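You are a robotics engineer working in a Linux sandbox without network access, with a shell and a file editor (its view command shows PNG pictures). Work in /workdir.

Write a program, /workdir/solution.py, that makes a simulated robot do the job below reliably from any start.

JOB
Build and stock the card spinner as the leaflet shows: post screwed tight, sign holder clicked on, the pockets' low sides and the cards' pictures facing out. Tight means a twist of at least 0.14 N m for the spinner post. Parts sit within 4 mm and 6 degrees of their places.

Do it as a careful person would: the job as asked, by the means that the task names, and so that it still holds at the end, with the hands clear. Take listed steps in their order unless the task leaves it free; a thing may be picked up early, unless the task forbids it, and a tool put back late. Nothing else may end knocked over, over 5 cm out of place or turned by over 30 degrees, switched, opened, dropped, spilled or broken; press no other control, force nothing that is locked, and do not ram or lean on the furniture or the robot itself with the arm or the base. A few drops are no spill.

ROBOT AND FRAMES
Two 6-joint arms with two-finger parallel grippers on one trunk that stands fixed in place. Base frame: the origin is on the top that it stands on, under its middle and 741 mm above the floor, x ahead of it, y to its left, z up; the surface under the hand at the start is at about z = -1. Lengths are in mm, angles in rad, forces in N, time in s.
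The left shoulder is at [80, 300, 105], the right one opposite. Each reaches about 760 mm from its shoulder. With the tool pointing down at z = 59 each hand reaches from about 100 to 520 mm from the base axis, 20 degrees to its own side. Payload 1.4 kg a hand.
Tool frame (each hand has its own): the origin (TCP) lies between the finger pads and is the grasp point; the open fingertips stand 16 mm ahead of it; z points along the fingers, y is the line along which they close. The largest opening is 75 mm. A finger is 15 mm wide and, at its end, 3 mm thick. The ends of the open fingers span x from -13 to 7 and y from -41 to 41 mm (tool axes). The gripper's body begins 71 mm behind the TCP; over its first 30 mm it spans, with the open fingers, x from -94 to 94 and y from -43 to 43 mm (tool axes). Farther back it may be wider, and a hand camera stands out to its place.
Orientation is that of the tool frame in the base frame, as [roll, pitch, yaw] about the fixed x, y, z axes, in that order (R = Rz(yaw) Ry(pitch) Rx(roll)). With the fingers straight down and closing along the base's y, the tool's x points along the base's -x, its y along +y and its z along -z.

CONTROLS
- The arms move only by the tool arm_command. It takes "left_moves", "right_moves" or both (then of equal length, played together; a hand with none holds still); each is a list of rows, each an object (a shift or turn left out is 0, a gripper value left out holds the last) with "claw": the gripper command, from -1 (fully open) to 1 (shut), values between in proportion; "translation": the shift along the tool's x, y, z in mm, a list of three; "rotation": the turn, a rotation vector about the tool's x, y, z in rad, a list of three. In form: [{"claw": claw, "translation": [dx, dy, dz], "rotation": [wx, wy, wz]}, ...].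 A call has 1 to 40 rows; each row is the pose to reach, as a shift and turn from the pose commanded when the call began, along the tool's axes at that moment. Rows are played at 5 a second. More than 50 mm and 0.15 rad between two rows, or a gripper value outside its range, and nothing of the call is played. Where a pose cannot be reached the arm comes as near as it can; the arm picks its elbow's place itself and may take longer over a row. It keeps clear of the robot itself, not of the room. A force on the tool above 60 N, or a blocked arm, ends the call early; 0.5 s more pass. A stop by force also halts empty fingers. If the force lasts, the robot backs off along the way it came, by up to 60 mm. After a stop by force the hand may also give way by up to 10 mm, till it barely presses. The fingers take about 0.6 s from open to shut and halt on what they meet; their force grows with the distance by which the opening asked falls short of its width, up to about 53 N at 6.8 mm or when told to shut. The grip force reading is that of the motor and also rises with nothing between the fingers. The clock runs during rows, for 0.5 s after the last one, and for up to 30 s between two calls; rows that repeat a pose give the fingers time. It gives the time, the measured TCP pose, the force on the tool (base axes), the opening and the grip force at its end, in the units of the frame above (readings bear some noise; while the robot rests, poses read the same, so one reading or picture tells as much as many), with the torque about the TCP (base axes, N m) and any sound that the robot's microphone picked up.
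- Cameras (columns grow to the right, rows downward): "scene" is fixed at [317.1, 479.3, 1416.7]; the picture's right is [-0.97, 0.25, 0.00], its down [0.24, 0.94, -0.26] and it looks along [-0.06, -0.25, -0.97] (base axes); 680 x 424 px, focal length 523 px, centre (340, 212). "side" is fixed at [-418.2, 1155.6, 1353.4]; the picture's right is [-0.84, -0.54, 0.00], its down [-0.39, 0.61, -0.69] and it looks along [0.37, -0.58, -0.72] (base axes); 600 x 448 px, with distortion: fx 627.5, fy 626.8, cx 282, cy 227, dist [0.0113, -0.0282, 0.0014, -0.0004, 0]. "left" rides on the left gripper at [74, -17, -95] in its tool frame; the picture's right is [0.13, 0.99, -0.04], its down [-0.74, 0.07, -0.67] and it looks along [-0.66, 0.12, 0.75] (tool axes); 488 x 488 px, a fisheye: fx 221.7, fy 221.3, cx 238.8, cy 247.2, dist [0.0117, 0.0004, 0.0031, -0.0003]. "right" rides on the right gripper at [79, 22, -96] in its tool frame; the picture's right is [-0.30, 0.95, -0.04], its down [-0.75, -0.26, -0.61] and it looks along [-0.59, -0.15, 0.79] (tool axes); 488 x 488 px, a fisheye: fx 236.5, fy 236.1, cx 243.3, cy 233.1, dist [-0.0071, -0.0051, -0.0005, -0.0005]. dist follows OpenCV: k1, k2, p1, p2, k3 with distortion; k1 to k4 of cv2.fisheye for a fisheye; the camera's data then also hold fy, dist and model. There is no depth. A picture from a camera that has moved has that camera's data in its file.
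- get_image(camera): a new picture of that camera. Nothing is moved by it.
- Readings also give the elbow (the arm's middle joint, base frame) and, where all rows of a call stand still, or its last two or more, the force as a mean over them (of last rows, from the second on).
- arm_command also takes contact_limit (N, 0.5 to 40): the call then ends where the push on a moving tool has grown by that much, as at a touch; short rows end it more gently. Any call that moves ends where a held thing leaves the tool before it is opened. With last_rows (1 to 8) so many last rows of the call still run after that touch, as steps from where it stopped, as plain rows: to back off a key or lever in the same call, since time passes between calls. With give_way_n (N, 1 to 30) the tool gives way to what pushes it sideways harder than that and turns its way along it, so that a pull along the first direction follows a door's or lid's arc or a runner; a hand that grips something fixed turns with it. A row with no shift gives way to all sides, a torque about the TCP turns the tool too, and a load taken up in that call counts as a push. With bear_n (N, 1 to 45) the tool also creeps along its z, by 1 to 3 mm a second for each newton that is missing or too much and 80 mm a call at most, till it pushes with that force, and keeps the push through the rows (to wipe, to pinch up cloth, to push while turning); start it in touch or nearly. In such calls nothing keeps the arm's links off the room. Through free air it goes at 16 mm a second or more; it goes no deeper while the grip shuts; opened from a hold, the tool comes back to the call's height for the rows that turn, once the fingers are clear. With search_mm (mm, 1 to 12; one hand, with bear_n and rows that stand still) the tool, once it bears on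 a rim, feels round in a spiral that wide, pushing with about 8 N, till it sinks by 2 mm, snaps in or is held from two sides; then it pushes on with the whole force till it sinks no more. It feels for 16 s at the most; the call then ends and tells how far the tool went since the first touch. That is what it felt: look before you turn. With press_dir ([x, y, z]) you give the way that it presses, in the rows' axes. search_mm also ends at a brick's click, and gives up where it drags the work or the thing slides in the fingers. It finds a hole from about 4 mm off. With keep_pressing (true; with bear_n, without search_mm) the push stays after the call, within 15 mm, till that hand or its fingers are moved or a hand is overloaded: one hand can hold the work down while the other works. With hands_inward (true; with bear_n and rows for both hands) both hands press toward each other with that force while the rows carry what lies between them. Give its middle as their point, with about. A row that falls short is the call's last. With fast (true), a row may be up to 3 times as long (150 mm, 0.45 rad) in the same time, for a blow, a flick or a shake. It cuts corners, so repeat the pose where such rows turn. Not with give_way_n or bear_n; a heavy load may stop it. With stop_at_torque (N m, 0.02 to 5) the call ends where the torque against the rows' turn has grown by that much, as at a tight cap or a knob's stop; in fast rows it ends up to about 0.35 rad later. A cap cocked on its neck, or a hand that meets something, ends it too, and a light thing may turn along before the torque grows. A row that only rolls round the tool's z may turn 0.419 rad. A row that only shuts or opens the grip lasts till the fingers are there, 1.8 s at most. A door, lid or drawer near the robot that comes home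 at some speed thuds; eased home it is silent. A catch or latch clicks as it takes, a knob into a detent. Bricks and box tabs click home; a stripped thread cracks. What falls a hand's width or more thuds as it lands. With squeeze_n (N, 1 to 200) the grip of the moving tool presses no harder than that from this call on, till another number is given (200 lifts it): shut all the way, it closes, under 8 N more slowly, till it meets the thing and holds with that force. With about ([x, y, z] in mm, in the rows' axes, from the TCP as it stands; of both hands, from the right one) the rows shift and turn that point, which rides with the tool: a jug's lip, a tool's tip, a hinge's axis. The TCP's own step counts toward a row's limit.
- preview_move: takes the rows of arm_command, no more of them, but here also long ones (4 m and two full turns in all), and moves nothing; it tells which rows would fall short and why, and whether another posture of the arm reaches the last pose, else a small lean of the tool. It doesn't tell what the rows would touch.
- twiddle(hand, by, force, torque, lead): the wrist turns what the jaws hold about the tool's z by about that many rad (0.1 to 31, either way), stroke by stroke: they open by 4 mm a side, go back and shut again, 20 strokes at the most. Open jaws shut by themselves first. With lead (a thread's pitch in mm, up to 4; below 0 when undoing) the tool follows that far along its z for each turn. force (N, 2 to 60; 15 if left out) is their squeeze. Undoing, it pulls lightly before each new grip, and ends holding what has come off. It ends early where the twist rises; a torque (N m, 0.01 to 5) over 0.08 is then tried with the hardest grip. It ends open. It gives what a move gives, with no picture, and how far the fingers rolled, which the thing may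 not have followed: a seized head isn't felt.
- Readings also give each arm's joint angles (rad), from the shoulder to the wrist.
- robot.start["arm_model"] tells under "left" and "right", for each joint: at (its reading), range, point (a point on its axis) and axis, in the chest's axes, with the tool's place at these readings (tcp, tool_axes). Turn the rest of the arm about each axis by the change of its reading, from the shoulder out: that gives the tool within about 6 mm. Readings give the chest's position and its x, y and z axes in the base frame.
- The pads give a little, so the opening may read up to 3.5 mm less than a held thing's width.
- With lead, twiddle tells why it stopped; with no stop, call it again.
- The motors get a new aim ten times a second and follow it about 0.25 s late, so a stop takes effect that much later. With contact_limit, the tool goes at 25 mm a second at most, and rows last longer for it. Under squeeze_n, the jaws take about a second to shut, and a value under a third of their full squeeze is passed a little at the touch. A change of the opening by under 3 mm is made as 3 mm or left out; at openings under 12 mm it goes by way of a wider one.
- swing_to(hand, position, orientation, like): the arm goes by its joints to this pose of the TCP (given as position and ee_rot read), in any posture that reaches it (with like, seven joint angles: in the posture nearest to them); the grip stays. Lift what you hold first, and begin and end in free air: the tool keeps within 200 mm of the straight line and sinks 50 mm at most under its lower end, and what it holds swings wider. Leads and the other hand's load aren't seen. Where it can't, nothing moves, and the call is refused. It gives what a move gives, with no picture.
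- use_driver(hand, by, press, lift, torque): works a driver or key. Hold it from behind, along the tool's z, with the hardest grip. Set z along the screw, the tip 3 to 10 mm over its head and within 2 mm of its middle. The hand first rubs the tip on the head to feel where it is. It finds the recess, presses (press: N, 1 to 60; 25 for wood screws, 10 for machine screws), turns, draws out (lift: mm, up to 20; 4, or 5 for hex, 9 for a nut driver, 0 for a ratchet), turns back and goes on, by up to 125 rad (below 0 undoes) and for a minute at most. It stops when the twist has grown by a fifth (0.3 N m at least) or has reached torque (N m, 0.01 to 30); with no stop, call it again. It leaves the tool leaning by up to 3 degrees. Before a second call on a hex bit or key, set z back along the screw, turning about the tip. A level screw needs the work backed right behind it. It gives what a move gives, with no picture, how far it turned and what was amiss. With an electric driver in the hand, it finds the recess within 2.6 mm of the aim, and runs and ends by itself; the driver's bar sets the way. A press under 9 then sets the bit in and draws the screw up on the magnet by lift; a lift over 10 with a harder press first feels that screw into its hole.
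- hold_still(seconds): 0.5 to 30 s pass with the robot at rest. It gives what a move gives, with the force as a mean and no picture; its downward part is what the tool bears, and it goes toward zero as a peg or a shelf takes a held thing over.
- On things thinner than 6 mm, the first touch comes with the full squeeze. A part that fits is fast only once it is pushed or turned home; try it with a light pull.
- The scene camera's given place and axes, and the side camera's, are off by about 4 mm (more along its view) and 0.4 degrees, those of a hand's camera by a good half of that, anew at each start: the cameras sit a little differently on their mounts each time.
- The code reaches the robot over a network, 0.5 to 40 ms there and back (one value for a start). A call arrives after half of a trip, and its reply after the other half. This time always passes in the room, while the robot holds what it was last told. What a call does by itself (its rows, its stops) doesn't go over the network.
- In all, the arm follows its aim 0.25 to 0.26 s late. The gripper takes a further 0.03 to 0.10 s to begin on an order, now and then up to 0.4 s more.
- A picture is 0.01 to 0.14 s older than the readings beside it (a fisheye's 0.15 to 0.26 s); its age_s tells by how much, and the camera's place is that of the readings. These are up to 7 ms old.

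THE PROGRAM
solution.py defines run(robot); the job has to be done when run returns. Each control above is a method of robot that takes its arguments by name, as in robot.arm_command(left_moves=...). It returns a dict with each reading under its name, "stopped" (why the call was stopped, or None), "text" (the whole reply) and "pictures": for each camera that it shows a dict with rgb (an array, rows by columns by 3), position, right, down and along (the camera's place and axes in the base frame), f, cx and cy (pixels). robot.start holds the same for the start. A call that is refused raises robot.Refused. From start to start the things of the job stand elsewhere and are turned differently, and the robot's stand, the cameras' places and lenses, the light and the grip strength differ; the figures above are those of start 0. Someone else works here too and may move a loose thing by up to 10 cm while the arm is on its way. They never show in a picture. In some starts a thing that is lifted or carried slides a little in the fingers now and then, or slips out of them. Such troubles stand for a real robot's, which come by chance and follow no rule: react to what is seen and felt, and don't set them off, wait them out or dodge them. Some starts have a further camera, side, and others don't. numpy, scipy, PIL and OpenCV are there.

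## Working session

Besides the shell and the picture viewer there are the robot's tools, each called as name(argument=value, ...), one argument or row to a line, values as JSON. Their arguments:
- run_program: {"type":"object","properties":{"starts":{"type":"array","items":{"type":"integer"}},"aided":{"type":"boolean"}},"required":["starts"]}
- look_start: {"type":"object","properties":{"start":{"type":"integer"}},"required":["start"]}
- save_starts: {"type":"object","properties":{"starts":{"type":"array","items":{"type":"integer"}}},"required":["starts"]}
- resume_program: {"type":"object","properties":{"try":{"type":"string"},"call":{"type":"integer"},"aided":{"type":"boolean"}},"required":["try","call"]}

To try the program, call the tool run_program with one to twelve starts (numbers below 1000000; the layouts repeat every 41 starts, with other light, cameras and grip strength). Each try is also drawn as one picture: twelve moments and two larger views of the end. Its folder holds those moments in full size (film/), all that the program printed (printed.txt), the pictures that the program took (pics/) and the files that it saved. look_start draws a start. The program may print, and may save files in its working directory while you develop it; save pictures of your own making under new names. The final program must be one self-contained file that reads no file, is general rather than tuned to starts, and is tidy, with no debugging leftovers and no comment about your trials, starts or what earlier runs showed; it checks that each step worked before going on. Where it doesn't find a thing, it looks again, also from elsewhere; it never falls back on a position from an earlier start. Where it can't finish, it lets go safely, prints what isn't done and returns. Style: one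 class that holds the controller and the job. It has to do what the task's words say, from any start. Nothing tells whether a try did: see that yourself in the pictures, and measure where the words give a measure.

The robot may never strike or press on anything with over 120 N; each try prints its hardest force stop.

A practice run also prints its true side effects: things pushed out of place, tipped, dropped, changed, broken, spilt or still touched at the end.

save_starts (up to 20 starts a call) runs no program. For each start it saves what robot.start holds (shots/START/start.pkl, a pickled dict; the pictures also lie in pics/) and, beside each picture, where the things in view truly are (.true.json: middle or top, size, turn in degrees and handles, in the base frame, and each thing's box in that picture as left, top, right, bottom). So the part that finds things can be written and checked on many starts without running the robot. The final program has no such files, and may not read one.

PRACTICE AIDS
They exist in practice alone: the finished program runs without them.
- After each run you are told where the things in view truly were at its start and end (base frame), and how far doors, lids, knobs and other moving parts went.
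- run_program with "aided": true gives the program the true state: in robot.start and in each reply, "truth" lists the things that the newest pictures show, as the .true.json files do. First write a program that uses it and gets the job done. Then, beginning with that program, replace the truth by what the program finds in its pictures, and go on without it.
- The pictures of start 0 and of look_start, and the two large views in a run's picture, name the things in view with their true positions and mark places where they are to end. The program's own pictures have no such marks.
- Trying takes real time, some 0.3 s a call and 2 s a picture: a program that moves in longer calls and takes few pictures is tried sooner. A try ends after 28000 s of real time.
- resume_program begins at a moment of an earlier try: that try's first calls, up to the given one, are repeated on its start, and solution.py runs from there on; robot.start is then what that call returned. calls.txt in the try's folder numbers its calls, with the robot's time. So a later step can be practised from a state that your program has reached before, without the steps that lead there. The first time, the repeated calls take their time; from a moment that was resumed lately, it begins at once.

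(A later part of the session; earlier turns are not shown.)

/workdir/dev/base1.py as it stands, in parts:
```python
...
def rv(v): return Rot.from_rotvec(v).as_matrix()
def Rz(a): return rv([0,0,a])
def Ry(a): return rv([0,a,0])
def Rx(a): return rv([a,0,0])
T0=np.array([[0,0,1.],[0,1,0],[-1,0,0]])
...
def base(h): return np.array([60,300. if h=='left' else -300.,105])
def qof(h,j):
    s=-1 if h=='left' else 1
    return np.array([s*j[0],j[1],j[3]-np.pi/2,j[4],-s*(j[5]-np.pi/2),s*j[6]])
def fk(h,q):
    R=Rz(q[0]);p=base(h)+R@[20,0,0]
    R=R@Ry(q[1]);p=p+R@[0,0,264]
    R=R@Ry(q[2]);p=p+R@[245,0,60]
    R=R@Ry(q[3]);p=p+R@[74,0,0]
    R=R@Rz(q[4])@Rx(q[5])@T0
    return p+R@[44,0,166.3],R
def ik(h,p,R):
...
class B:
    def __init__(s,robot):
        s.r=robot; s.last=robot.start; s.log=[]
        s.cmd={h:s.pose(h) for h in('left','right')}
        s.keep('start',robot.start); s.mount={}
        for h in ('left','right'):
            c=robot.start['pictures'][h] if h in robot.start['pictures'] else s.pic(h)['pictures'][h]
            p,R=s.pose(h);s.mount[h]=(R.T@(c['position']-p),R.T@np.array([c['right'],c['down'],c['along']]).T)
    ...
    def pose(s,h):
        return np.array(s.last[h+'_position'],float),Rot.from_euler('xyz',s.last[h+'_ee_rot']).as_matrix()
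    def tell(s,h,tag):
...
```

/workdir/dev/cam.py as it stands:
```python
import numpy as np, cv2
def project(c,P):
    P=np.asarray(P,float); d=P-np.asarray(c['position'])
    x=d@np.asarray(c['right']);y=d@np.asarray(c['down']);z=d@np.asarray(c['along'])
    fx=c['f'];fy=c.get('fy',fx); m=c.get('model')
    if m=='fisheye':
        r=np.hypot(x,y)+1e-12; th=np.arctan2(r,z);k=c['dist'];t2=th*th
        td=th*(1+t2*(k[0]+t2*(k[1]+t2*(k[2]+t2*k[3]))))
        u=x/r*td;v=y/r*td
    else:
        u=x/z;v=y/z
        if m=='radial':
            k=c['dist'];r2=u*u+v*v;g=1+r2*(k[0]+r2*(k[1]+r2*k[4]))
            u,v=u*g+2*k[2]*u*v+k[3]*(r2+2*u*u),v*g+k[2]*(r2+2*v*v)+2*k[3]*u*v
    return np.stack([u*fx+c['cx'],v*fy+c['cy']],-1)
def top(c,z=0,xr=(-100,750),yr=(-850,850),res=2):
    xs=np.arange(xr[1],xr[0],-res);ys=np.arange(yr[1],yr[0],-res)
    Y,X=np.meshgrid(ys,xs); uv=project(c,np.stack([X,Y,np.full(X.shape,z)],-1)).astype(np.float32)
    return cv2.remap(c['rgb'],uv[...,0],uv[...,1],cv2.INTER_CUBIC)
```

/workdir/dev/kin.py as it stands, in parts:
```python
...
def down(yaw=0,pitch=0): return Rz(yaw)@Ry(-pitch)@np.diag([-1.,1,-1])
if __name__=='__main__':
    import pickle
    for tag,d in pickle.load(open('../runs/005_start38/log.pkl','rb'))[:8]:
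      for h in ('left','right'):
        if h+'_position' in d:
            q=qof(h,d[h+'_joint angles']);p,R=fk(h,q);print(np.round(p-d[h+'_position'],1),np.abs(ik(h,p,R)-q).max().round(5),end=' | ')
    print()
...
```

View /workdir/dev/v1.png

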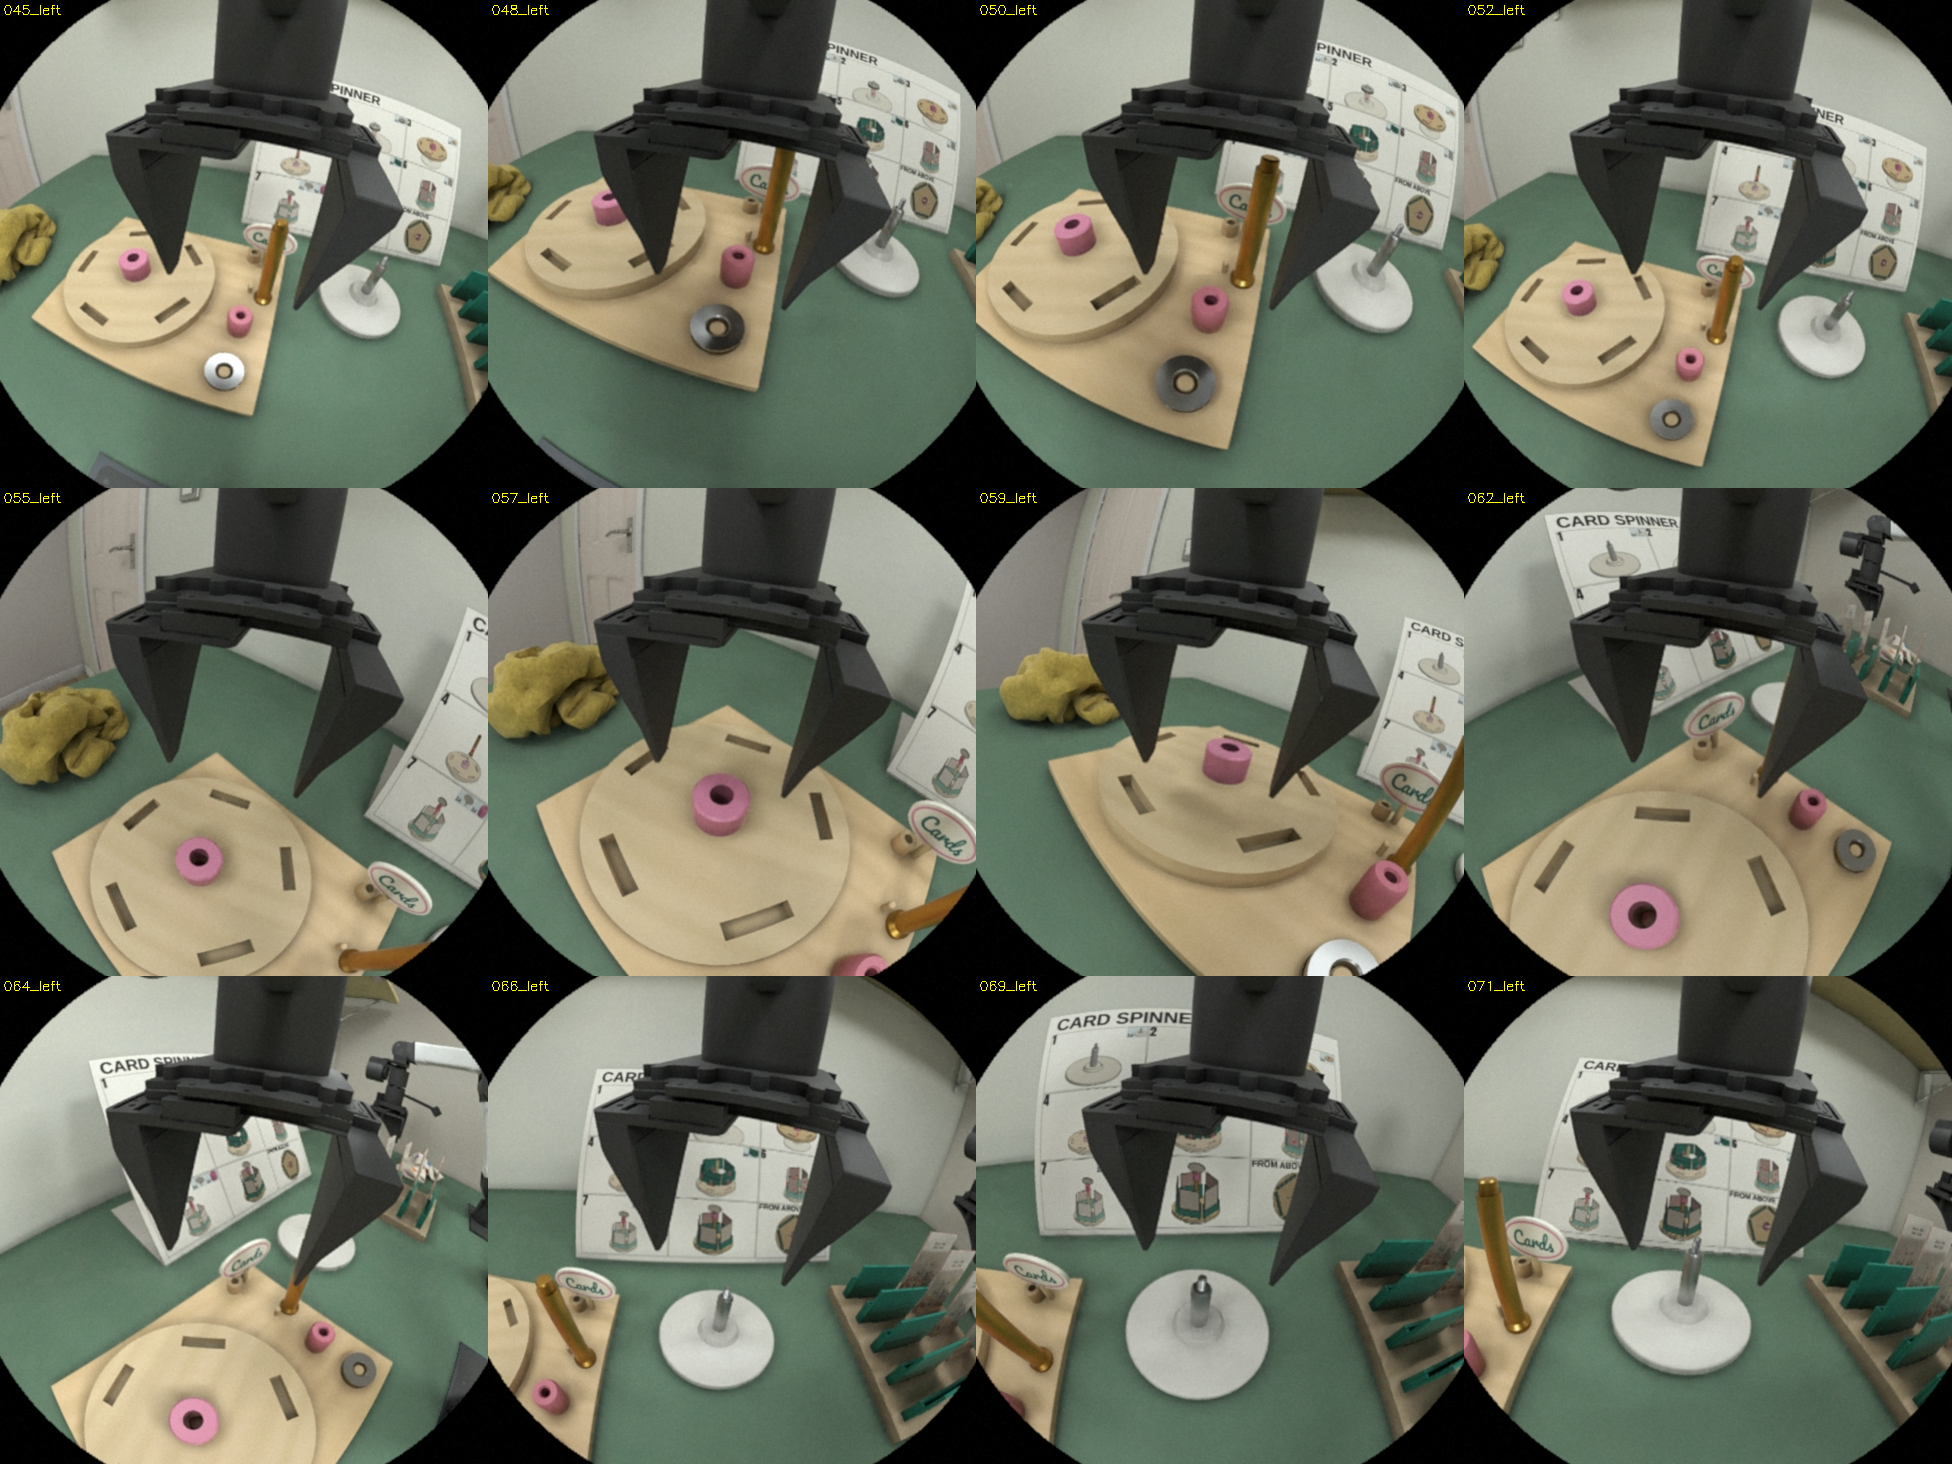

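View /workdir/dev/v.png

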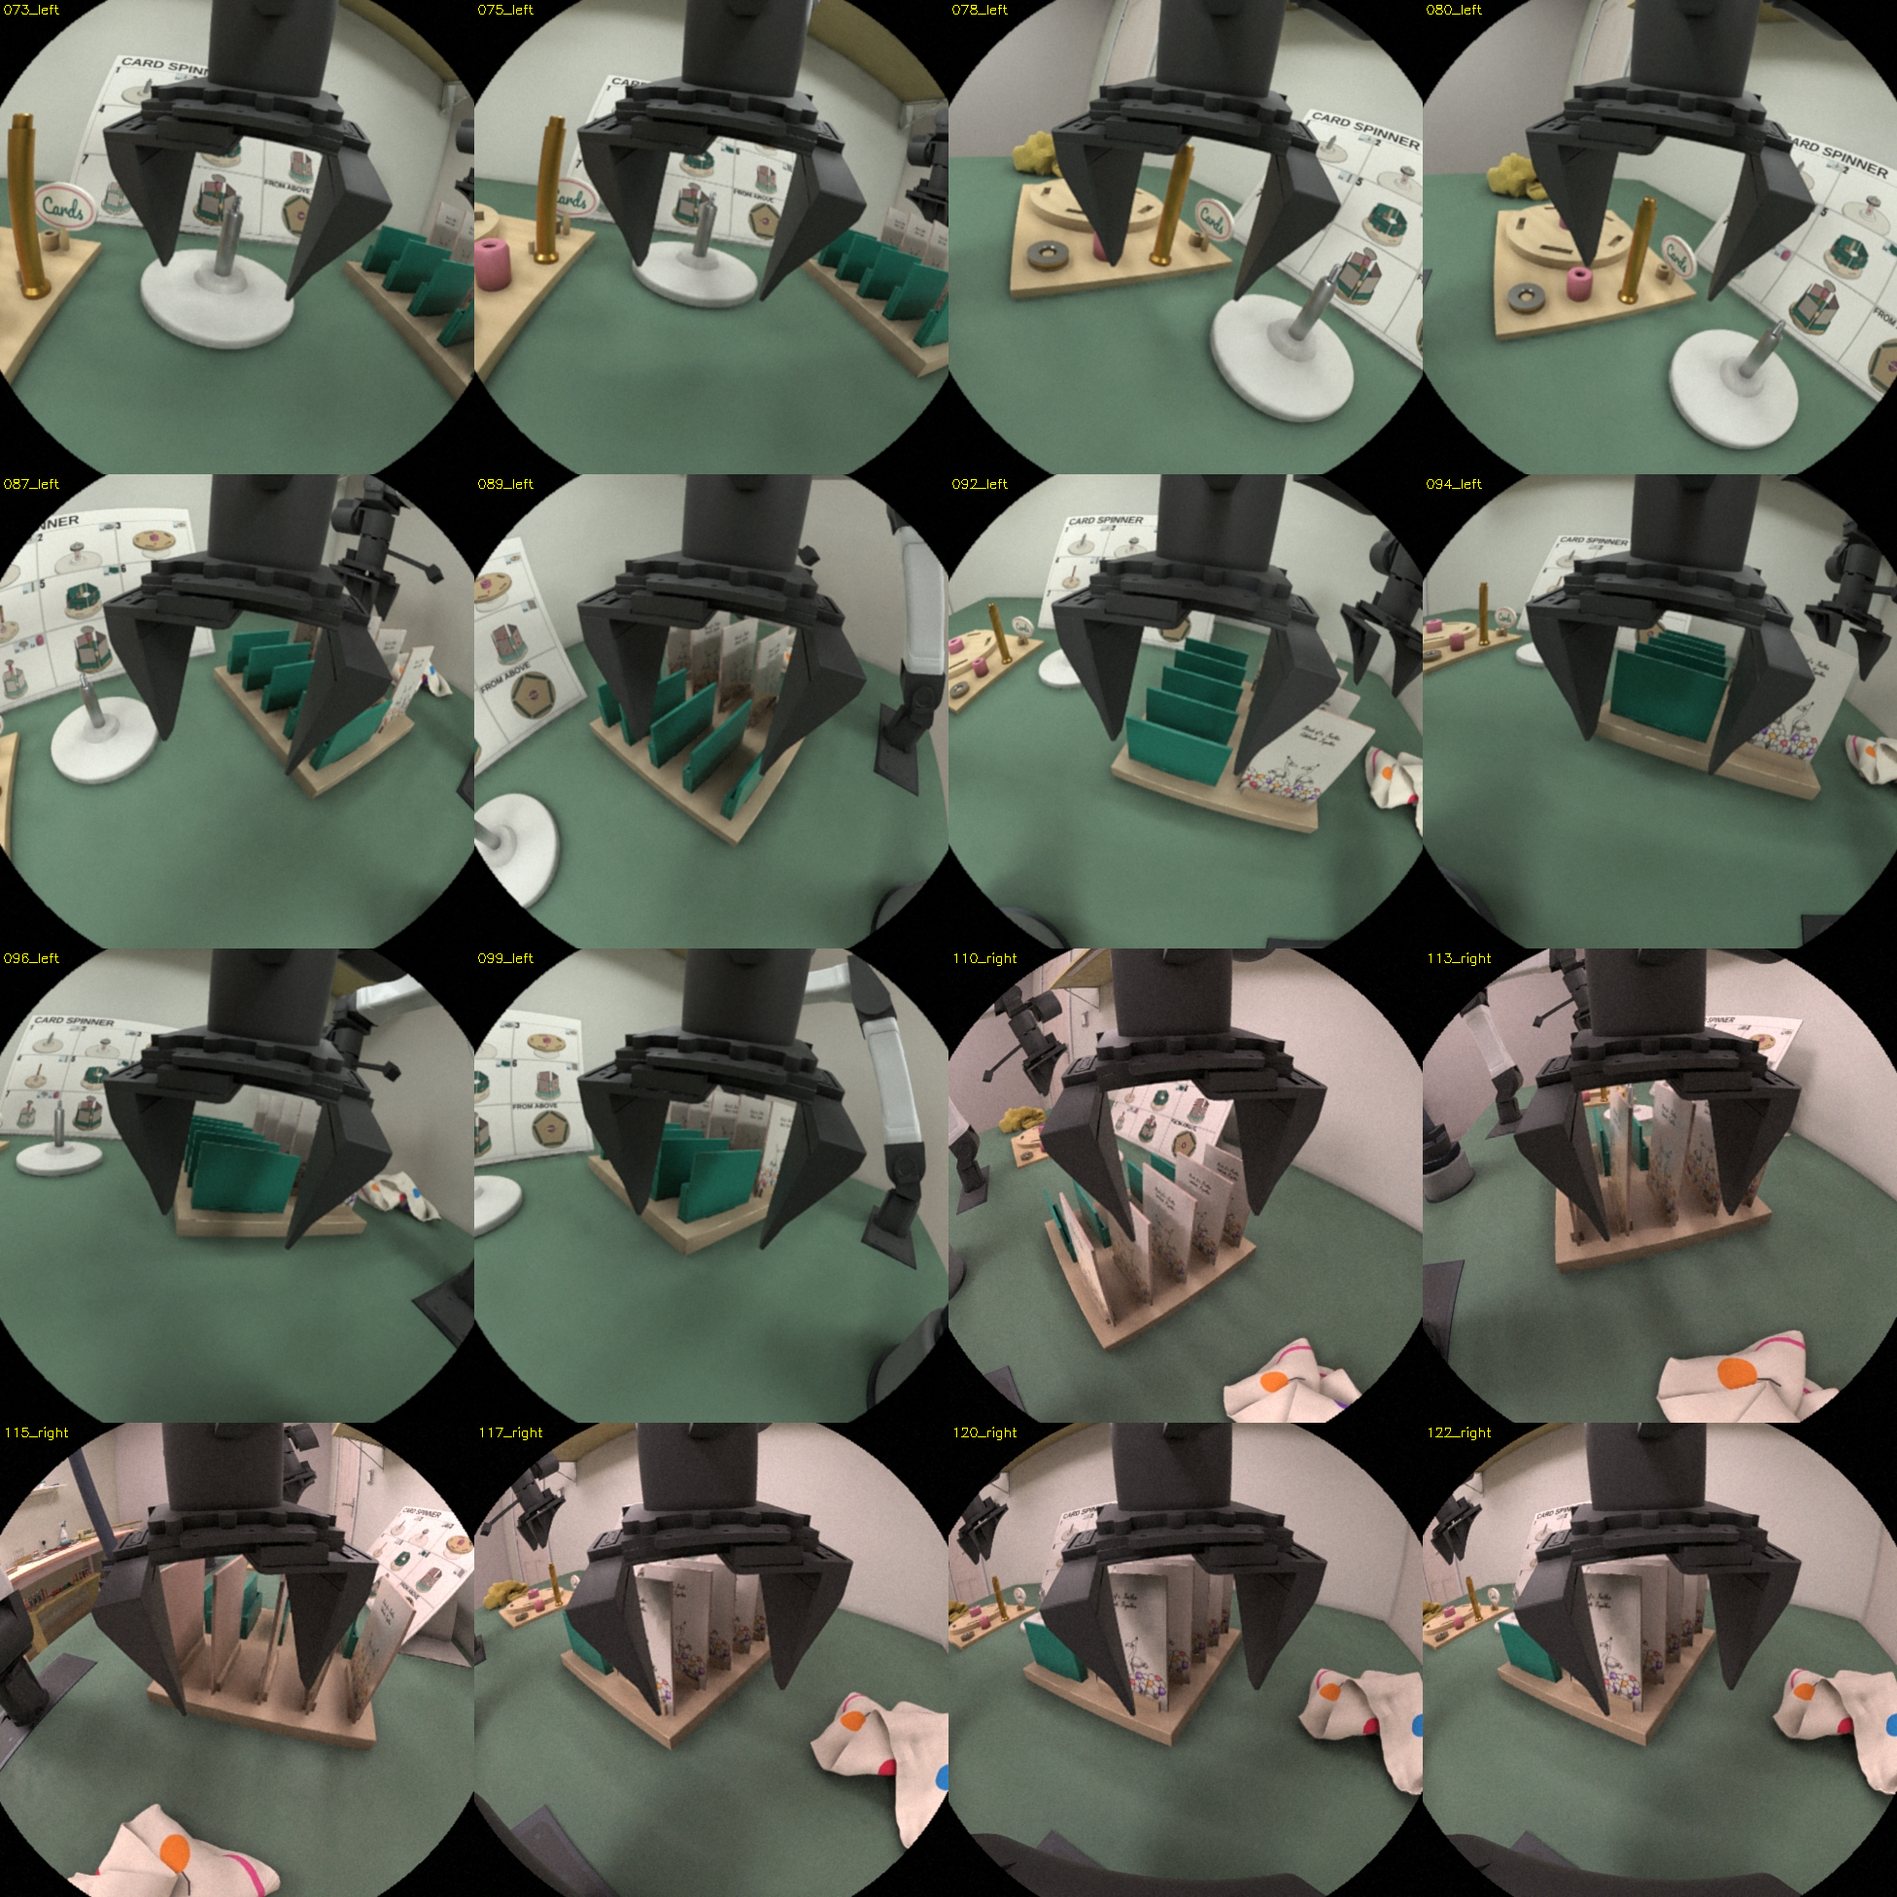

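```bash
cd /workdir/dev && cat >> cam.py <<'E'
def rays(c,uv):
    uv=np.asarray(uv,float);u=(uv[...,0]-c['cx'])/c['f'];v=(uv[...,1]-c['cy'])/c.get('fy',c['f'])
    if c.get('model')=='fisheye':
        td=np.hypot(u,v)+1e-12;th=td.copy();k=c['dist']
        for _ in range(8):
            t2=th*th;th=td/(1+t2*(k[0]+t2*(k[1]+t2*(k[2]+t2*k[3]))))
        d=np.stack([u/td*np.sin(th),v/td*np.sin(th),np.cos(th)],-1)
    else:
        d=np.stack([u,v,np.ones_like(u)],-1);d/=np.linalg.norm(d,axis=-1,keepdims=True)
    return d@np.array([c['right'],c['down'],c['along']])
def facing(c,P,w,h,res):
    """view of the plane through P that faces the camera, up = z"""
    P=np.array(P,float);a=P-c['position'];a/=np.linalg.norm(a);r=np.cross(a,[0,0,1]);r/=np.linalg.norm(r);d=np.cross(a,r)
    X,Y=np.meshgrid(np.arange(-w/2,w/2,res),np.arange(-h/2,h/2,res))
    uv=project(c,P+X[...,None]*r+Y[...,None]*d).astype(np.float32)
    return cv2.remap(c['rgb'],uv[...,0],uv[...,1],cv2.INTER_LANCZOS4)
def load(f):
    import json
    c=json.load(open(f[:-4]+'.json'));c={k:np.array(v) if isinstance(v,list) else v for k,v in c.items()};c['rgb']=cv2.imread(f)[...,::-1].copy();return c
def grid(ims,cols,out='/workdir/dev/v.png'):
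    H=max(a.shape[0] for a in ims);W=max(a.shape[1] for a in ims)
    M=np.zeros((-(-len(ims)//cols)*H,min(cols,len(ims))*W,3),np.uint8)
    for i,a in enumerate(ims): M[i//cols*H:i//cols*H+a.shape[0],i%cols*W:i%cols*W+a.shape[1]]=a if a.ndim==3 else a[...,None]
    cv2.imwrite(out,M[...,::-1])
E
python3 -c "
from cam import *
R='../runs/006_start41/pics/%03d_left.png'
def z(n,u,v,span):
    c=load(R%n);d=rays(c,[487-u,487-v]);return facing(c,c['position']+d*100,span,span,span/400)
grid([z(73,232,250,55),z(78,100,260,35),z(50,233,310,35),z(57,435,355,55),z(62,245,240,45),z(59,290,350,45),z(73,25,140,45),z(73,35,285,40),z(89,230,290,60),z(101,244,250,70),z(103,244,250,70),z(82,244,260,60)],4)
"
```

```text
(no output)
```

View /workdir/dev/v.png

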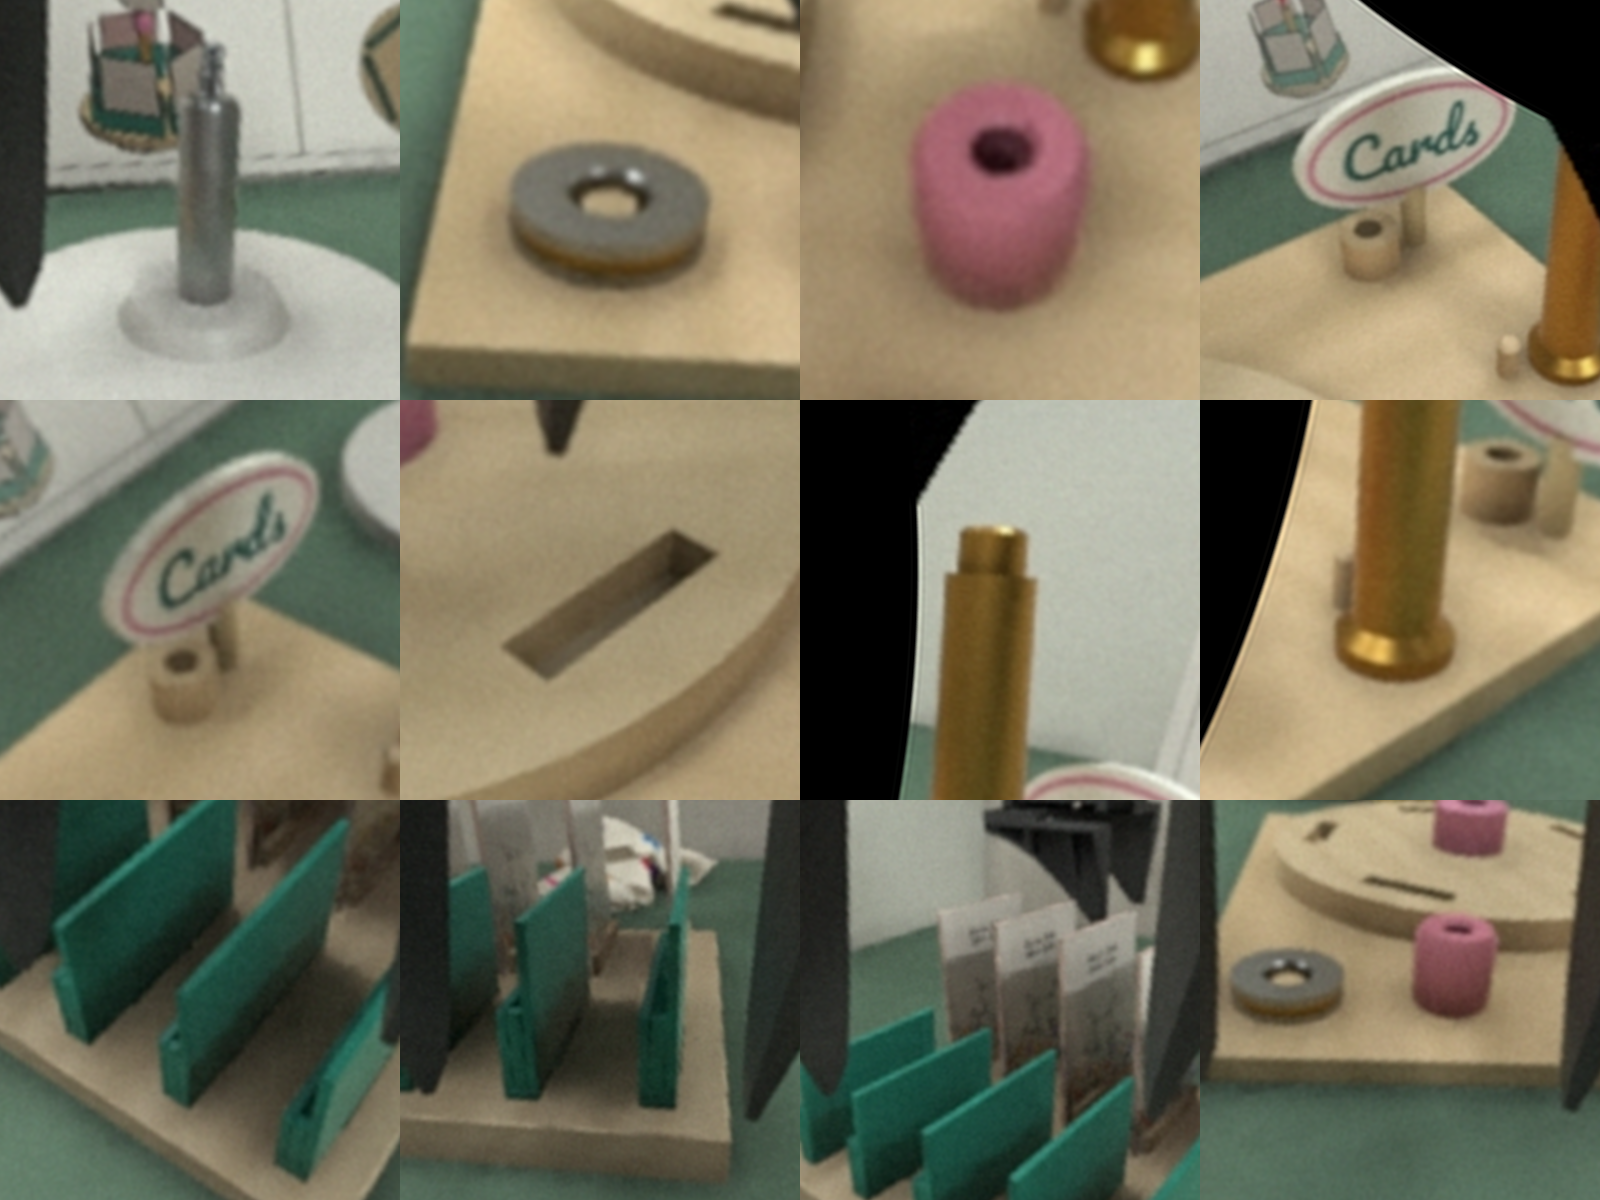

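```bash
cd /workdir/dev && cat > sfm.py <<'E'
import sys,pickle,numpy as np,cv2
from cam import *;from kin import *
from scipy.spatial.transform import Rotation as Rot
import scipy.sparse as sp, scipy.sparse.linalg as spl
from scipy.sparse.csgraph import connected_components
np.set_printoptions(precision=2,suppress=True,linewidth=170)
def skew(v):
    S=np.zeros(v.shape[:-1]+(3,3));S[...,0,1]=-v[...,2];S[...,0,2]=v[...,1];S[...,1,0]=v[...,2];S[...,1,2]=-v[...,0];S[...,2,0]=-v[...,1];S[...,2,1]=v[...,0];return S
def sfm(run,h):
    L=pickle.load(open(run+'/log.pkl','rb'))
    V=[d for t,d in L if h in d['pictures']]
    C=[d['pictures'][h] for d in V];n=len(C)
    G=np.array([cv2.cvtColor(c['rgb'],cv2.COLOR_RGB2GRAY) for c in C])
    sd=np.array([cv2.GaussianBlur(g,(0,0),1.5) for g in G]).astype(float)
    mask=cv2.erode(((sd.std(0)>14)&(sd.max(0)>110)).astype(np.uint8),np.ones((9,9)))
    cv2.imwrite('mask.png',mask*255)
    sift=cv2.SIFT_create(contrastThreshold=0.02,enable_precise_upscale=True)
    F=[]
    for g,c in zip(G,C):
        k,d=sift.detectAndCompute(g,mask);uv=np.array([x.pt for x in k]);d=np.sqrt(d/d.sum(1,keepdims=True))
        cc=dict(c,right=[1,0,0],down=[0,1,0],along=[0,0,1]);F.append((uv,d,rays(cc,uv)))
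    def orth(M): u,_,v=np.linalg.svd(M);return u@v
    R0=np.array([orth(np.array([c['right'],c['down'],c['along']]).T) for c in C]);P0=np.array([c['position'] for c in C])
    off=np.cumsum([0]+[len(f[0]) for f in F]);E=[]
    for i in range(n):
        for j in range(i):
            S=F[i][1]@F[j][1].T;a=S.argmax(1);s2=np.sort(S,1)[:,-2:];dd=np.sqrt(np.maximum(2-2*s2,0))
            g=(dd[:,1]<0.72*dd[:,0])&(S.argmax(0)[a]==np.arange(len(a)));ii=np.nonzero(g)[0];jj=a[g]
            if len(ii)<12: continue
            x=F[i][2][ii];y=F[j][2][jj]
            Em,m=cv2.findEssentialMat(x[:,:2]/x[:,2:],y[:,:2]/y[:,2:],np.eye(3),cv2.RANSAC,0.999,0.005)
            if m is None or m.sum()<12: continue
            m=m.ravel()>0;E+=list(zip(ii[m]+off[i],jj[m]+off[j]))
    E=np.array(E);nc,lab=connected_components(sp.coo_matrix((np.ones(len(E)),E.T),shape=(off[-1],)*2),directed=False)
    im=np.concatenate([np.full(len(f[0]),i) for i,f in enumerate(F)]);B=np.concatenate([f[2] for f in F])
    X=[];oi=[];ox=[];ob=[]
    for l in np.nonzero(np.bincount(lab)>=3)[0]:
        k=np.nonzero(lab==l)[0]
        if len(set(im[k]))<len(k): continue
        d=np.einsum('nij,nj->ni',R0[im[k]],B[k]);A=np.eye(3)-d[:,:,None]*d[:,None]
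        x=np.linalg.solve(A.sum(0)+1e-9*np.eye(3),np.einsum('nij,nj->i',A,P0[im[k]]))
        dep=((x-P0[im[k]])*d).sum(1)
        if dep.min()<60 or np.linalg.eigvalsh(A.mean(0))[0]<0.004: x=P0[im[k]].mean(0)+d.mean(0)*600
        X.append(x);oi+=list(im[k]);ox+=[len(X)-1]*len(k);ob+=list(B[k])
    X=np.array(X);oi=np.array(oi);ox=np.array(ox);ob=np.array(ob);R=R0.copy();P=P0.copy();m=len(oi)
    for it in range(60):
        v=X[ox]-P[oi];dist=np.linalg.norm(v,axis=1);u=v/dist[:,None];b=np.einsum('nij,nj->ni',R[oi],ob)
        r=(u-b)*225;e=np.linalg.norm(r,axis=1);sc=max(0.4,10*0.85**it);w=1/(1+(e/sc)**2)**.5/0.3
        Jx=(np.eye(3)-u[:,:,None]*u[:,None])/dist[:,None,None]*225
        J=np.concatenate([-Jx,skew(b)*225,Jx],2)*w[:,None,None]
        cols=np.concatenate([oi[:,None]*6+np.arange(6),6*n+ox[:,None]*3+np.arange(3)],1)
        J=sp.csr_matrix((J.ravel(),(np.repeat(np.arange(3*m),9),np.repeat(cols,3,0).ravel())),shape=(3*m,6*n+3*len(X)))
        pw=np.concatenate([np.tile([1/15**2]*3+[1/0.2**2]*3,n),np.full(3*len(X),1e-5)])
        pr=np.concatenate([np.hstack([P-P0,Rot.from_matrix(R@R0.transpose(0,2,1)).as_rotvec()]).ravel(),np.zeros(3*len(X))])
        H=J.T@J;dx=-spl.spsolve((H+sp.diags(pw+H.diagonal()*(1e-3 if it<25 else 1e-8))).tocsc(),J.T@(r*w[:,None]).ravel()+pw*pr)
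        c=dx[:6*n].reshape(n,6);P+=c[:,:3];R=Rot.from_rotvec(c[:,3:]).as_matrix()@R;X+=np.clip(dx[6*n:].reshape(-1,3),-200,200)
    cnt=np.bincount(oi[e<1],minlength=n)
    print(run,h,'pts',len(X),'median err',np.median(e),'counts',cnt)
    out=dict(P=P,R=R,P0=P0,R0=R0,cnt=cnt,q=np.array([qof(h,d[h+'_joint angles']) for d in V]),tp=np.array([d[h+'_position'] for d in V]),tR=Rot.from_euler('xyz',[d[h+'_ee_rot'] for d in V]).as_matrix(),X=X,oi=oi[e<1],ox=ox[e<1],ob=ob[e<1],h=h)
    pickle.dump(out,open(run+f'/sfm_{h}.pkl','wb'));return out
if __name__=='__main__':
    for run in sys.argv[2:]: sfm(run,sys.argv[1])
E
time python3 sfm.py left ../runs/006_start*; cat > an.py <<'E'
from sfm import *
o=pickle.load(open(sys.argv[1],'rb'))
for i in range(len(o['P'])):
    dR=o['R'][i]@o['R0'][i].T; tcp=o['P'][i]+dR@(o['tp'][i]-o['P0'][i]);w=np.degrees(Rot.from_matrix(dR).as_rotvec())
    print(o['cnt'][i],o['q'][i],'cam',o['P'][i]-o['P0'][i],'tcp',tcp-o['tp'][i],'rot',w,'tool',o['tR'][i].T@w)
E
python3 an.py ../runs/006_start41/sfm_left.pkl
```

```text
../runs/006_start0 left pts 707 median err 0.20408125830509483 counts [132 140 187 153 123 138 196  98  69  91  65  74 126 131 149 115  82 154 155  55  71 128  69  24  10  50  77  12 113 187]
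../runs/006_start41 left pts 776 median err 0.18857887139176094 counts [163 153 224 185 144 152 205 102  51  85  80  74 141 128 159 137  89 178 183  33  68 171  52  40  22  89  93  16 130 224]
../runs/006_start82 left pts 688 median err 0.20243002647151215 counts [118 143 197 137  98 126 191  84  52  89  58  54 160 125 164 128  87 116 130  34  83 155  85  40  14  92  98  30 148 205]
163 [-0.01  0.45 -0.27  1.42 -0.01 -0.01] cam [-1.7  -0.79 -5.89] tcp [ 1.27  2.01 -3.02] rot [ 0.7  -1.93  1.16] tool [-0.66 -1.94 -1.17]
153 [-0.01  0.12 -0.05  1.33  0.   -0.02] cam [ 1.85 -1.21 -3.25] tcp [4.16 1.08 0.  ] rot [ 0.42 -1.85  1.01] tool [-0.58 -1.85 -0.92]
224 [0.1  0.06 0.05 1.46 0.   0.1 ] cam [ 2.31 -1.46 -3.7 ] tcp [ 5.39  1.89 -0.43] rot [ 1.05 -2.05  1.11] tool [-1.05 -2.06 -1.11]
185 [ 0.14 -0.2   0.34  1.44  0.    0.14] cam [ 4.87 -0.79 -1.12] tcp [8.02 2.79 2.32] rot [ 1.15 -2.12  1.15] tool [-1.16 -2.11 -1.15]
144 [ 0.14 -0.2   0.65  1.11  0.    0.14] cam [2.42 0.61 1.29] tcp [5.56 4.35 4.71] rot [ 1.15 -2.12  1.27] tool [-1.16 -2.11 -1.27]
152 [ 0.12 -0.05  0.49  1.13  0.    0.12] cam [ 1.36  0.21 -0.11] tcp [4.42 3.9  3.21] rot [ 1.08 -2.08  1.31] tool [-1.08 -2.07 -1.31]
205 [ 0.12 -0.13  0.24  1.38 -0.    0.12] cam [ 3.6  -1.24 -1.83] tcp [6.47 2.12 1.78] rot [ 1.06 -2.09  1.1 ] tool [-1.14 -2.08 -1.03]
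102 [ 0.56  0.37 -0.25  1.45 -0.    0.04] cam [ 2.21 -0.92 -2.51] tcp [3.78 3.87 1.37] rot [ 2.21 -1.54  1.01] tool [-1.16 -2.44 -1.  ]
51 [0.61 0.28 0.12 1.18 0.   0.08] cam [0.88 0.07 0.15] tcp [2.38 5.19 4.14] rot [ 2.39 -1.51  1.04] tool [-1.3  -2.51 -1.05]
85 [ 0.64 -0.27  0.74  0.75 -0.04  0.11] cam [1.46 2.64 6.62] tcp [ 1.81  6.72 11.83] rot [ 2.31 -1.55  1.05] tool [-1.5  -2.5  -0.59]
80 [ 0.21  0.14  0.24  1.19 -0.01  1.25] cam [-4.3  -0.57  1.99] tcp [0.37 2.5  2.9 ] rot [ 1.02 -1.94  1.33] tool [-2.2  -0.11 -1.31]
74 [ 0.25  0.12 -0.02  1.44 -0.08  1.29] cam [-1.97 -1.98  0.49] tcp [2.27 1.19 1.08] rot [ 1.23 -1.86  1.14] tool [-2.31  0.13 -0.95]
141 [-0.34  0.1  -0.02  1.32 -0.01  0.01] cam [ 0.63 -1.13 -3.59] tcp [ 3.13  0.3  -0.9 ] rot [-0.53 -1.5   1.29] tool [-0.24 -1.6  -1.26]
128 [-0.36  0.44 -0.26  1.38 -0.   -0.01] cam [-2.26  0.02 -6.34] tcp [ 0.5   1.7  -4.16] rot [-0.25 -1.47  1.47] tool [-0.26 -1.48 -1.46]
159 [-0.38 -0.07  0.43  0.87  0.01 -0.03] cam [-0.02 -0.29  0.03] tcp [2.05 1.02 3.16] rot [-0.75 -1.51  1.12] tool [-0.2  -1.68 -1.12]
137 [-0.39 -0.04  0.59  0.67  0.01 -0.04] cam [-1.7   1.52  1.57] tcp [0.32 2.74 4.65] rot [-0.82 -1.47  1.12] tool [-0.13 -1.66 -1.14]
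89 [-0.44 -0.31  0.84  0.6   0.03 -0.08] cam [-0.38 -0.08  4.76] tcp [1.27 1.12 7.79] rot [-1.15 -1.3   1.14] tool [ 0.09 -1.62 -1.29]
178 [-0.32 -0.18  0.66  0.93  0.3  -1.07] cam [2.45 0.68 4.84] tcp [3.09 1.21 6.21] rot [-0.54 -1.92  0.99] tool [ 1.3  -0.99 -1.51]
183 [-0.31 -0.2   0.48  1.13  0.3  -1.07] cam [ 3.73 -0.36  2.75] tcp [4.41 0.26 4.3 ] rot [-0.48 -2.03  1.04] tool [ 1.32 -1.1  -1.57]
33 [-0.37 -0.22  0.73  1.13  0.35 -1.77] cam [4.25 2.6  7.49] tcp [4.06 2.06 6.57] rot [-0.52 -1.99  1.29] tool [ 1.49  0.16 -1.91]
68 [-0.46 -0.22  0.54  1.09  0.08 -0.45] cam [3.05 0.25 1.32] tcp [4.85 1.1  3.66] rot [-0.84 -1.54  1.21] tool [ 0.61 -1.54 -1.35]
171 [-0.81  0.19  0.15  1.23  0.01 -0.02] cam [-2.6   0.3  -4.38] tcp [ 0.05 -0.37 -2.14] rot [-1.38 -0.96  1.35] tool [ 0.31 -1.65 -1.36]
52 [-0.96  0.47 -0.35  1.45  0.    0.26] cam [-4.96 -0.38 -7.35] tcp [-2.19 -1.35 -5.34] rot [-1.43 -0.35  1.8 ] tool [ 0.17 -1.46 -1.81]
40 [-1.09  0.5  -0.38  1.46  0.   -1.09] cam [ 2.46 -1.47  0.98] tcp [ 1.53 -1.93  0.14] rot [-1.74  0.21  1.84] tool [ 1.75  0.21 -1.83]
22 [-1.27  0.37  0.06  1.07  0.24 -1.26] cam [-2.92 -1.38  3.37] tcp [-4.29 -1.2   1.57] rot [-1.99  0.66  1.58] tool [ 1.53  0.67 -2.03]
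89 [-1.25  0.1   0.41  0.8   0.23 -0.7 ] cam [-4.63  3.22  1.87] tcp [-4.59  2.26  2.53] rot [-2.17  0.47  0.82] tool [ 1.7  -0.68 -1.5 ]
93 [-1.08 -0.03  0.54  0.71  0.02 -0.04] cam [-5.65  1.08  1.94] tcp [-4.4   0.34  4.29] rot [-1.8   0.26  1.04] tool [ 0.72 -1.42 -1.36]
16 [-0.86  0.09  0.41  0.79 -0.22  0.68] cam [-6.18  2.72  1.81] tcp [-4.15  1.79  4.01] rot [-1.17  0.08  1.12] tool [-0.31 -1.17 -1.08]
130 [-0.88  0.04  0.08  1.11 -0.06  0.16] cam [-2.54 -1.05 -3.17] tcp [-0.35 -1.22 -0.53] rot [-1.59 -0.22  1.31] tool [ 0.12 -1.49 -1.43]
224 [-0.01 -0.26  0.27  1.22  0.01 -0.02] cam [ 3.76 -0.99  0.05] tcp [5.63 1.33 4.01] rot [ 0.31 -2.02  1.03] tool [-0.62 -2.02 -0.88]
real	1m0.268s
user	1m9.138s
sys	0m3.243s
```

```bash
cd /workdir/dev && cat > an2.py <<'E'
from sfm import *
from scipy.optimize import least_squares
def chain(h,q):
    P=[];A=[]
    p=base(h);P.append(p);A.append([0,0,1])
    R=Rz(q[0]);p=p+R@[20,0,0];P.append(p);A.append(R[:,1])
    R=R@Ry(q[1]);p=p+R@[0,0,264];P.append(p);A.append(R[:,1])
    R=R@Ry(q[2]);p=p+R@[245,0,60];P.append(p);A.append(R[:,1])
    R=R@Ry(q[3]);p=p+R@[74,0,0];P.append(p);A.append(R[:,2])
    R=R@Rz(q[4]);P.append(p);A.append(R[:,0]);R=R@Rx(q[5])@T0
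    return np.array(P),np.array(A,float),p+R@[44,0,166.3],R
def grav(h,q):
    P,A,p,R=chain(h,q)
    M=[(1,1.47,(P[1]+P[2])/2),(2,0.98,(P[2]+P[3])/2),(3,0.47,P[3]*.3+P[4]*.7),(4,0.4,P[4]),(5,0.7,P[4]+R[:,2]*80)]
    return np.array([sum(np.cross(c-P[j],[0,0,-9.81e-3*m])@A[j] for k,m,c in M if k>=j) for j in range(6)])
def fit(f,use,show=False):
    o=pickle.load(open(f,'rb'));h=o['h'];g=np.nonzero(o['cnt']>=50)[0]
    Q=np.array([ik(h,o['tp'][i],o['tR'][i]) for i in g]);G=np.array([grav(h,q) for q in Q])
    mp=np.mean([o['tR'][i].T@(o['P0'][i]-o['tp'][i]) for i in g],0);mR=o['tR'][g[0]].T@o['R0'][g[0]]
    sig=dict(gt=[100]*3,gr=[20]*3,gs=[10],off=[3]*6,sag=[.3]*6,mt=[3]*3,mr=[.3]*3,tr=[3]*3,gain=[1]*6,bl=[.3]*6)
    keys=['gt','gr','gs']+use;S=np.concatenate([sig[k] for k in keys]);ix=np.cumsum([0]+[len(sig[k]) for k in keys])
    def un(x):
        d={k:np.zeros(len(v)) for k,v in sig.items()};d.update({k:x[ix[i]:ix[i+1]] for i,k in enumerate(keys)});return d
    def res(x,raw=False):
        d=un(x);r=[];Gr=rv(np.radians(d['gr']))
        for q,t,i in zip(Q,G,g):
            p,R=fk(h,q+np.radians(d['off']+d['sag']*t+d['gain']*q+d['bl']*np.tanh(t/0.05)));R=R@rv(np.radians(d['tr']))
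            c=p+R@(mp+d['mt']);C=R@rv(np.radians(d['mr']))@mR
            P=Gr@(o['P'][i]-[300,200,100])*(1+d['gs']/100)+[300,200,100]+d['gt']
            r.append(np.r_[P-c,np.degrees(Rot.from_matrix(Gr@o['R'][i]@C.T).as_rotvec())])
        r=np.array(r)
        return r if raw else np.r_[(r/[.5,.5,.5,.08,.08,.08]).ravel(),x/S]
    s=least_squares(res,np.zeros(len(S)));r=res(s.x,True)
    print(f[8:20],'rms',np.sqrt((r**2).mean(0)),*['%s %s'%(k,v) for k,v in un(s.x).items() if k in keys and k not in('gt','gr')])
    if show:
        for a,q,t in zip(r,Q,G): print('   ',a,q,t)
if __name__=='__main__':
  for use in (['mt','mr','off'],['mt','mr','tr'],['mt','mr','off','sag'],['mt','mr','off','sag','tr'],['mt','mr','off','sag','tr','bl','gain']):
    for f in sys.argv[1:]: fit(f,use)
E
python3 an2.py ../runs/006_start*/sfm_left.pkl
```

```text
006_start0/s rms [0.49 0.54 0.5  0.1  0.1  0.18] gs [2.56] off [ 0.01  0.47  0.14 -3.51 -0.33 -1.39] mt [-0.52 -1.46 -3.41] mr [ 0.01 -0.05  0.02]
006_start41/ rms [0.59 0.74 0.47 0.09 0.1  0.16] gs [3.41] off [ 0.01  0.58  0.2  -3.6  -0.34 -1.35] mt [ 1.72 -0.63 -3.76] mr [-0.1  -0.13 -0.01]
006_start82/ rms [0.44 0.54 0.78 0.09 0.12 0.15] gs [2.49] off [ 0.01  0.53  0.15 -3.55 -0.43 -1.23] mt [-2.19 -1.05  0.02] mr [-0.26 -0.24  0.01]
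006_start0/s rms [2.07 1.58 3.05 1.04 0.52 0.2 ] gs [0.16] mt [-5.46 -0.96  0.32] mr [ 0.02 -0.1   0.  ] tr [-0.11 -1.18 -2.31]
006_start41/ rms [1.9  1.65 2.83 0.96 0.48 0.18] gs [1.] mt [-4.6   0.01  0.81] mr [ 0.   -0.08 -0.01] tr [-0.13 -1.61 -2.25]
006_start82/ rms [1.99 1.71 2.69 0.96 0.53 0.17] gs [0.08] mt [-8.5  -0.34  4.35] mr [ 0.01 -0.1  -0.  ] tr [-0.24 -1.72 -2.13]
006_start0/s rms [0.51 0.51 0.45 0.08 0.07 0.17] gs [2.37] off [ 0.01  0.03 -0.1  -3.4  -0.32 -1.4 ] sag [0.   0.05 0.06 0.14 0.34 0.  ] mt [-0.52 -1.46 -2.14] mr [-0.02 -0.12  0.02]
006_start41/ rms [0.57 0.72 0.46 0.07 0.08 0.16] gs [3.27] off [ 0.01  0.21  0.06 -3.52 -0.32 -1.35] sag [0.   0.04 0.04 0.13 0.46 0.  ] mt [ 1.71 -0.67 -2.66] mr [-0.12 -0.19 -0.  ]
006_start82/ rms [0.46 0.55 0.74 0.08 0.1  0.15] gs [2.32] off [ 0.01  0.15  0.63 -3.49 -0.41 -1.24] sag [ 0.    0.04 -0.08  0.26  0.28  0.  ] mt [-2.16 -1.09  1.08] mr [-0.28 -0.28  0.01]
006_start0/s rms [0.51 0.51 0.45 0.08 0.07 0.17] gs [2.37] off [ 0.01  0.03 -0.1  -3.4  -0.32 -1.27] sag [ 0.    0.05  0.06  0.14  0.35 -0.  ] mt [-0.66 -1.49 -2.24] mr [ 0.02 -0.04  0.02] tr [-0.04 -0.08 -0.13]
006_start41/ rms [0.57 0.72 0.46 0.07 0.08 0.16] gs [3.26] off [ 0.01  0.2   0.06 -3.52 -0.32 -0.97] sag [ 0.    0.04  0.04  0.13  0.46 -0.  ] mt [ 1.42 -0.74 -2.91] mr [ 0.   -0.02  0.  ] tr [-0.13 -0.17 -0.39]
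006_start82/ rms [0.46 0.55 0.74 0.07 0.1  0.15] gs [2.32] off [ 0.01  0.15  0.62 -3.48 -0.41 -0.93] sag [ 0.    0.04 -0.08  0.26  0.28 -0.  ] mt [-2.57 -0.83  0.75] mr [ 0.01 -0.04  0.01] tr [-0.29 -0.24 -0.31]
006_start0/s rms [0.52 0.53 0.46 0.08 0.08 0.15] gs [2.07] off [ 0.01  0.12  0.32 -3.31 -0.29 -1.31] sag [-0.    0.03  0.02  0.04  0.02 -0.  ] mt [-1.01 -1.57 -2.4 ] mr [ 0.02 -0.05  0.02] tr [-0.01 -0.13 -0.11] gain [-0.15 -0.02 -0.23 -0.15 -0.47 -0.06] bl [0.   0.   0.   0.05 0.03 0.  ]
006_start41/ rms [0.58 0.74 0.45 0.07 0.08 0.13] gs [3.] off [ 0.01 -0.21  0.55 -3.23 -0.29 -1.  ] sag [ 0.    0.12 -0.04  0.04  0.   -0.  ] mt [ 1.11 -0.79 -3.32] mr [ 0.   -0.03  0.  ] tr [-0.11 -0.23 -0.38] gain [-0.14 -0.8  -0.17 -0.19 -0.19 -0.13] bl [ 0.   -0.    0.01  0.01  0.15  0.  ]
006_start82/ rms [0.44 0.53 0.72 0.07 0.1  0.13] gs [1.76] off [ 0.01 -0.04  1.65 -3.29 -0.4  -0.92] sag [ 0.    0.04 -0.18  0.34  0.04  0.  ] mt [-3.09 -0.8  -0.21] mr [ 0.01 -0.06  0.01] tr [-0.28 -0.25 -0.31] gain [-0.1  -0.47 -0.5  -0.3  -0.99 -0.13] bl [-0.   -0.    0.02 -0.06 -0.16  0.  ]
```

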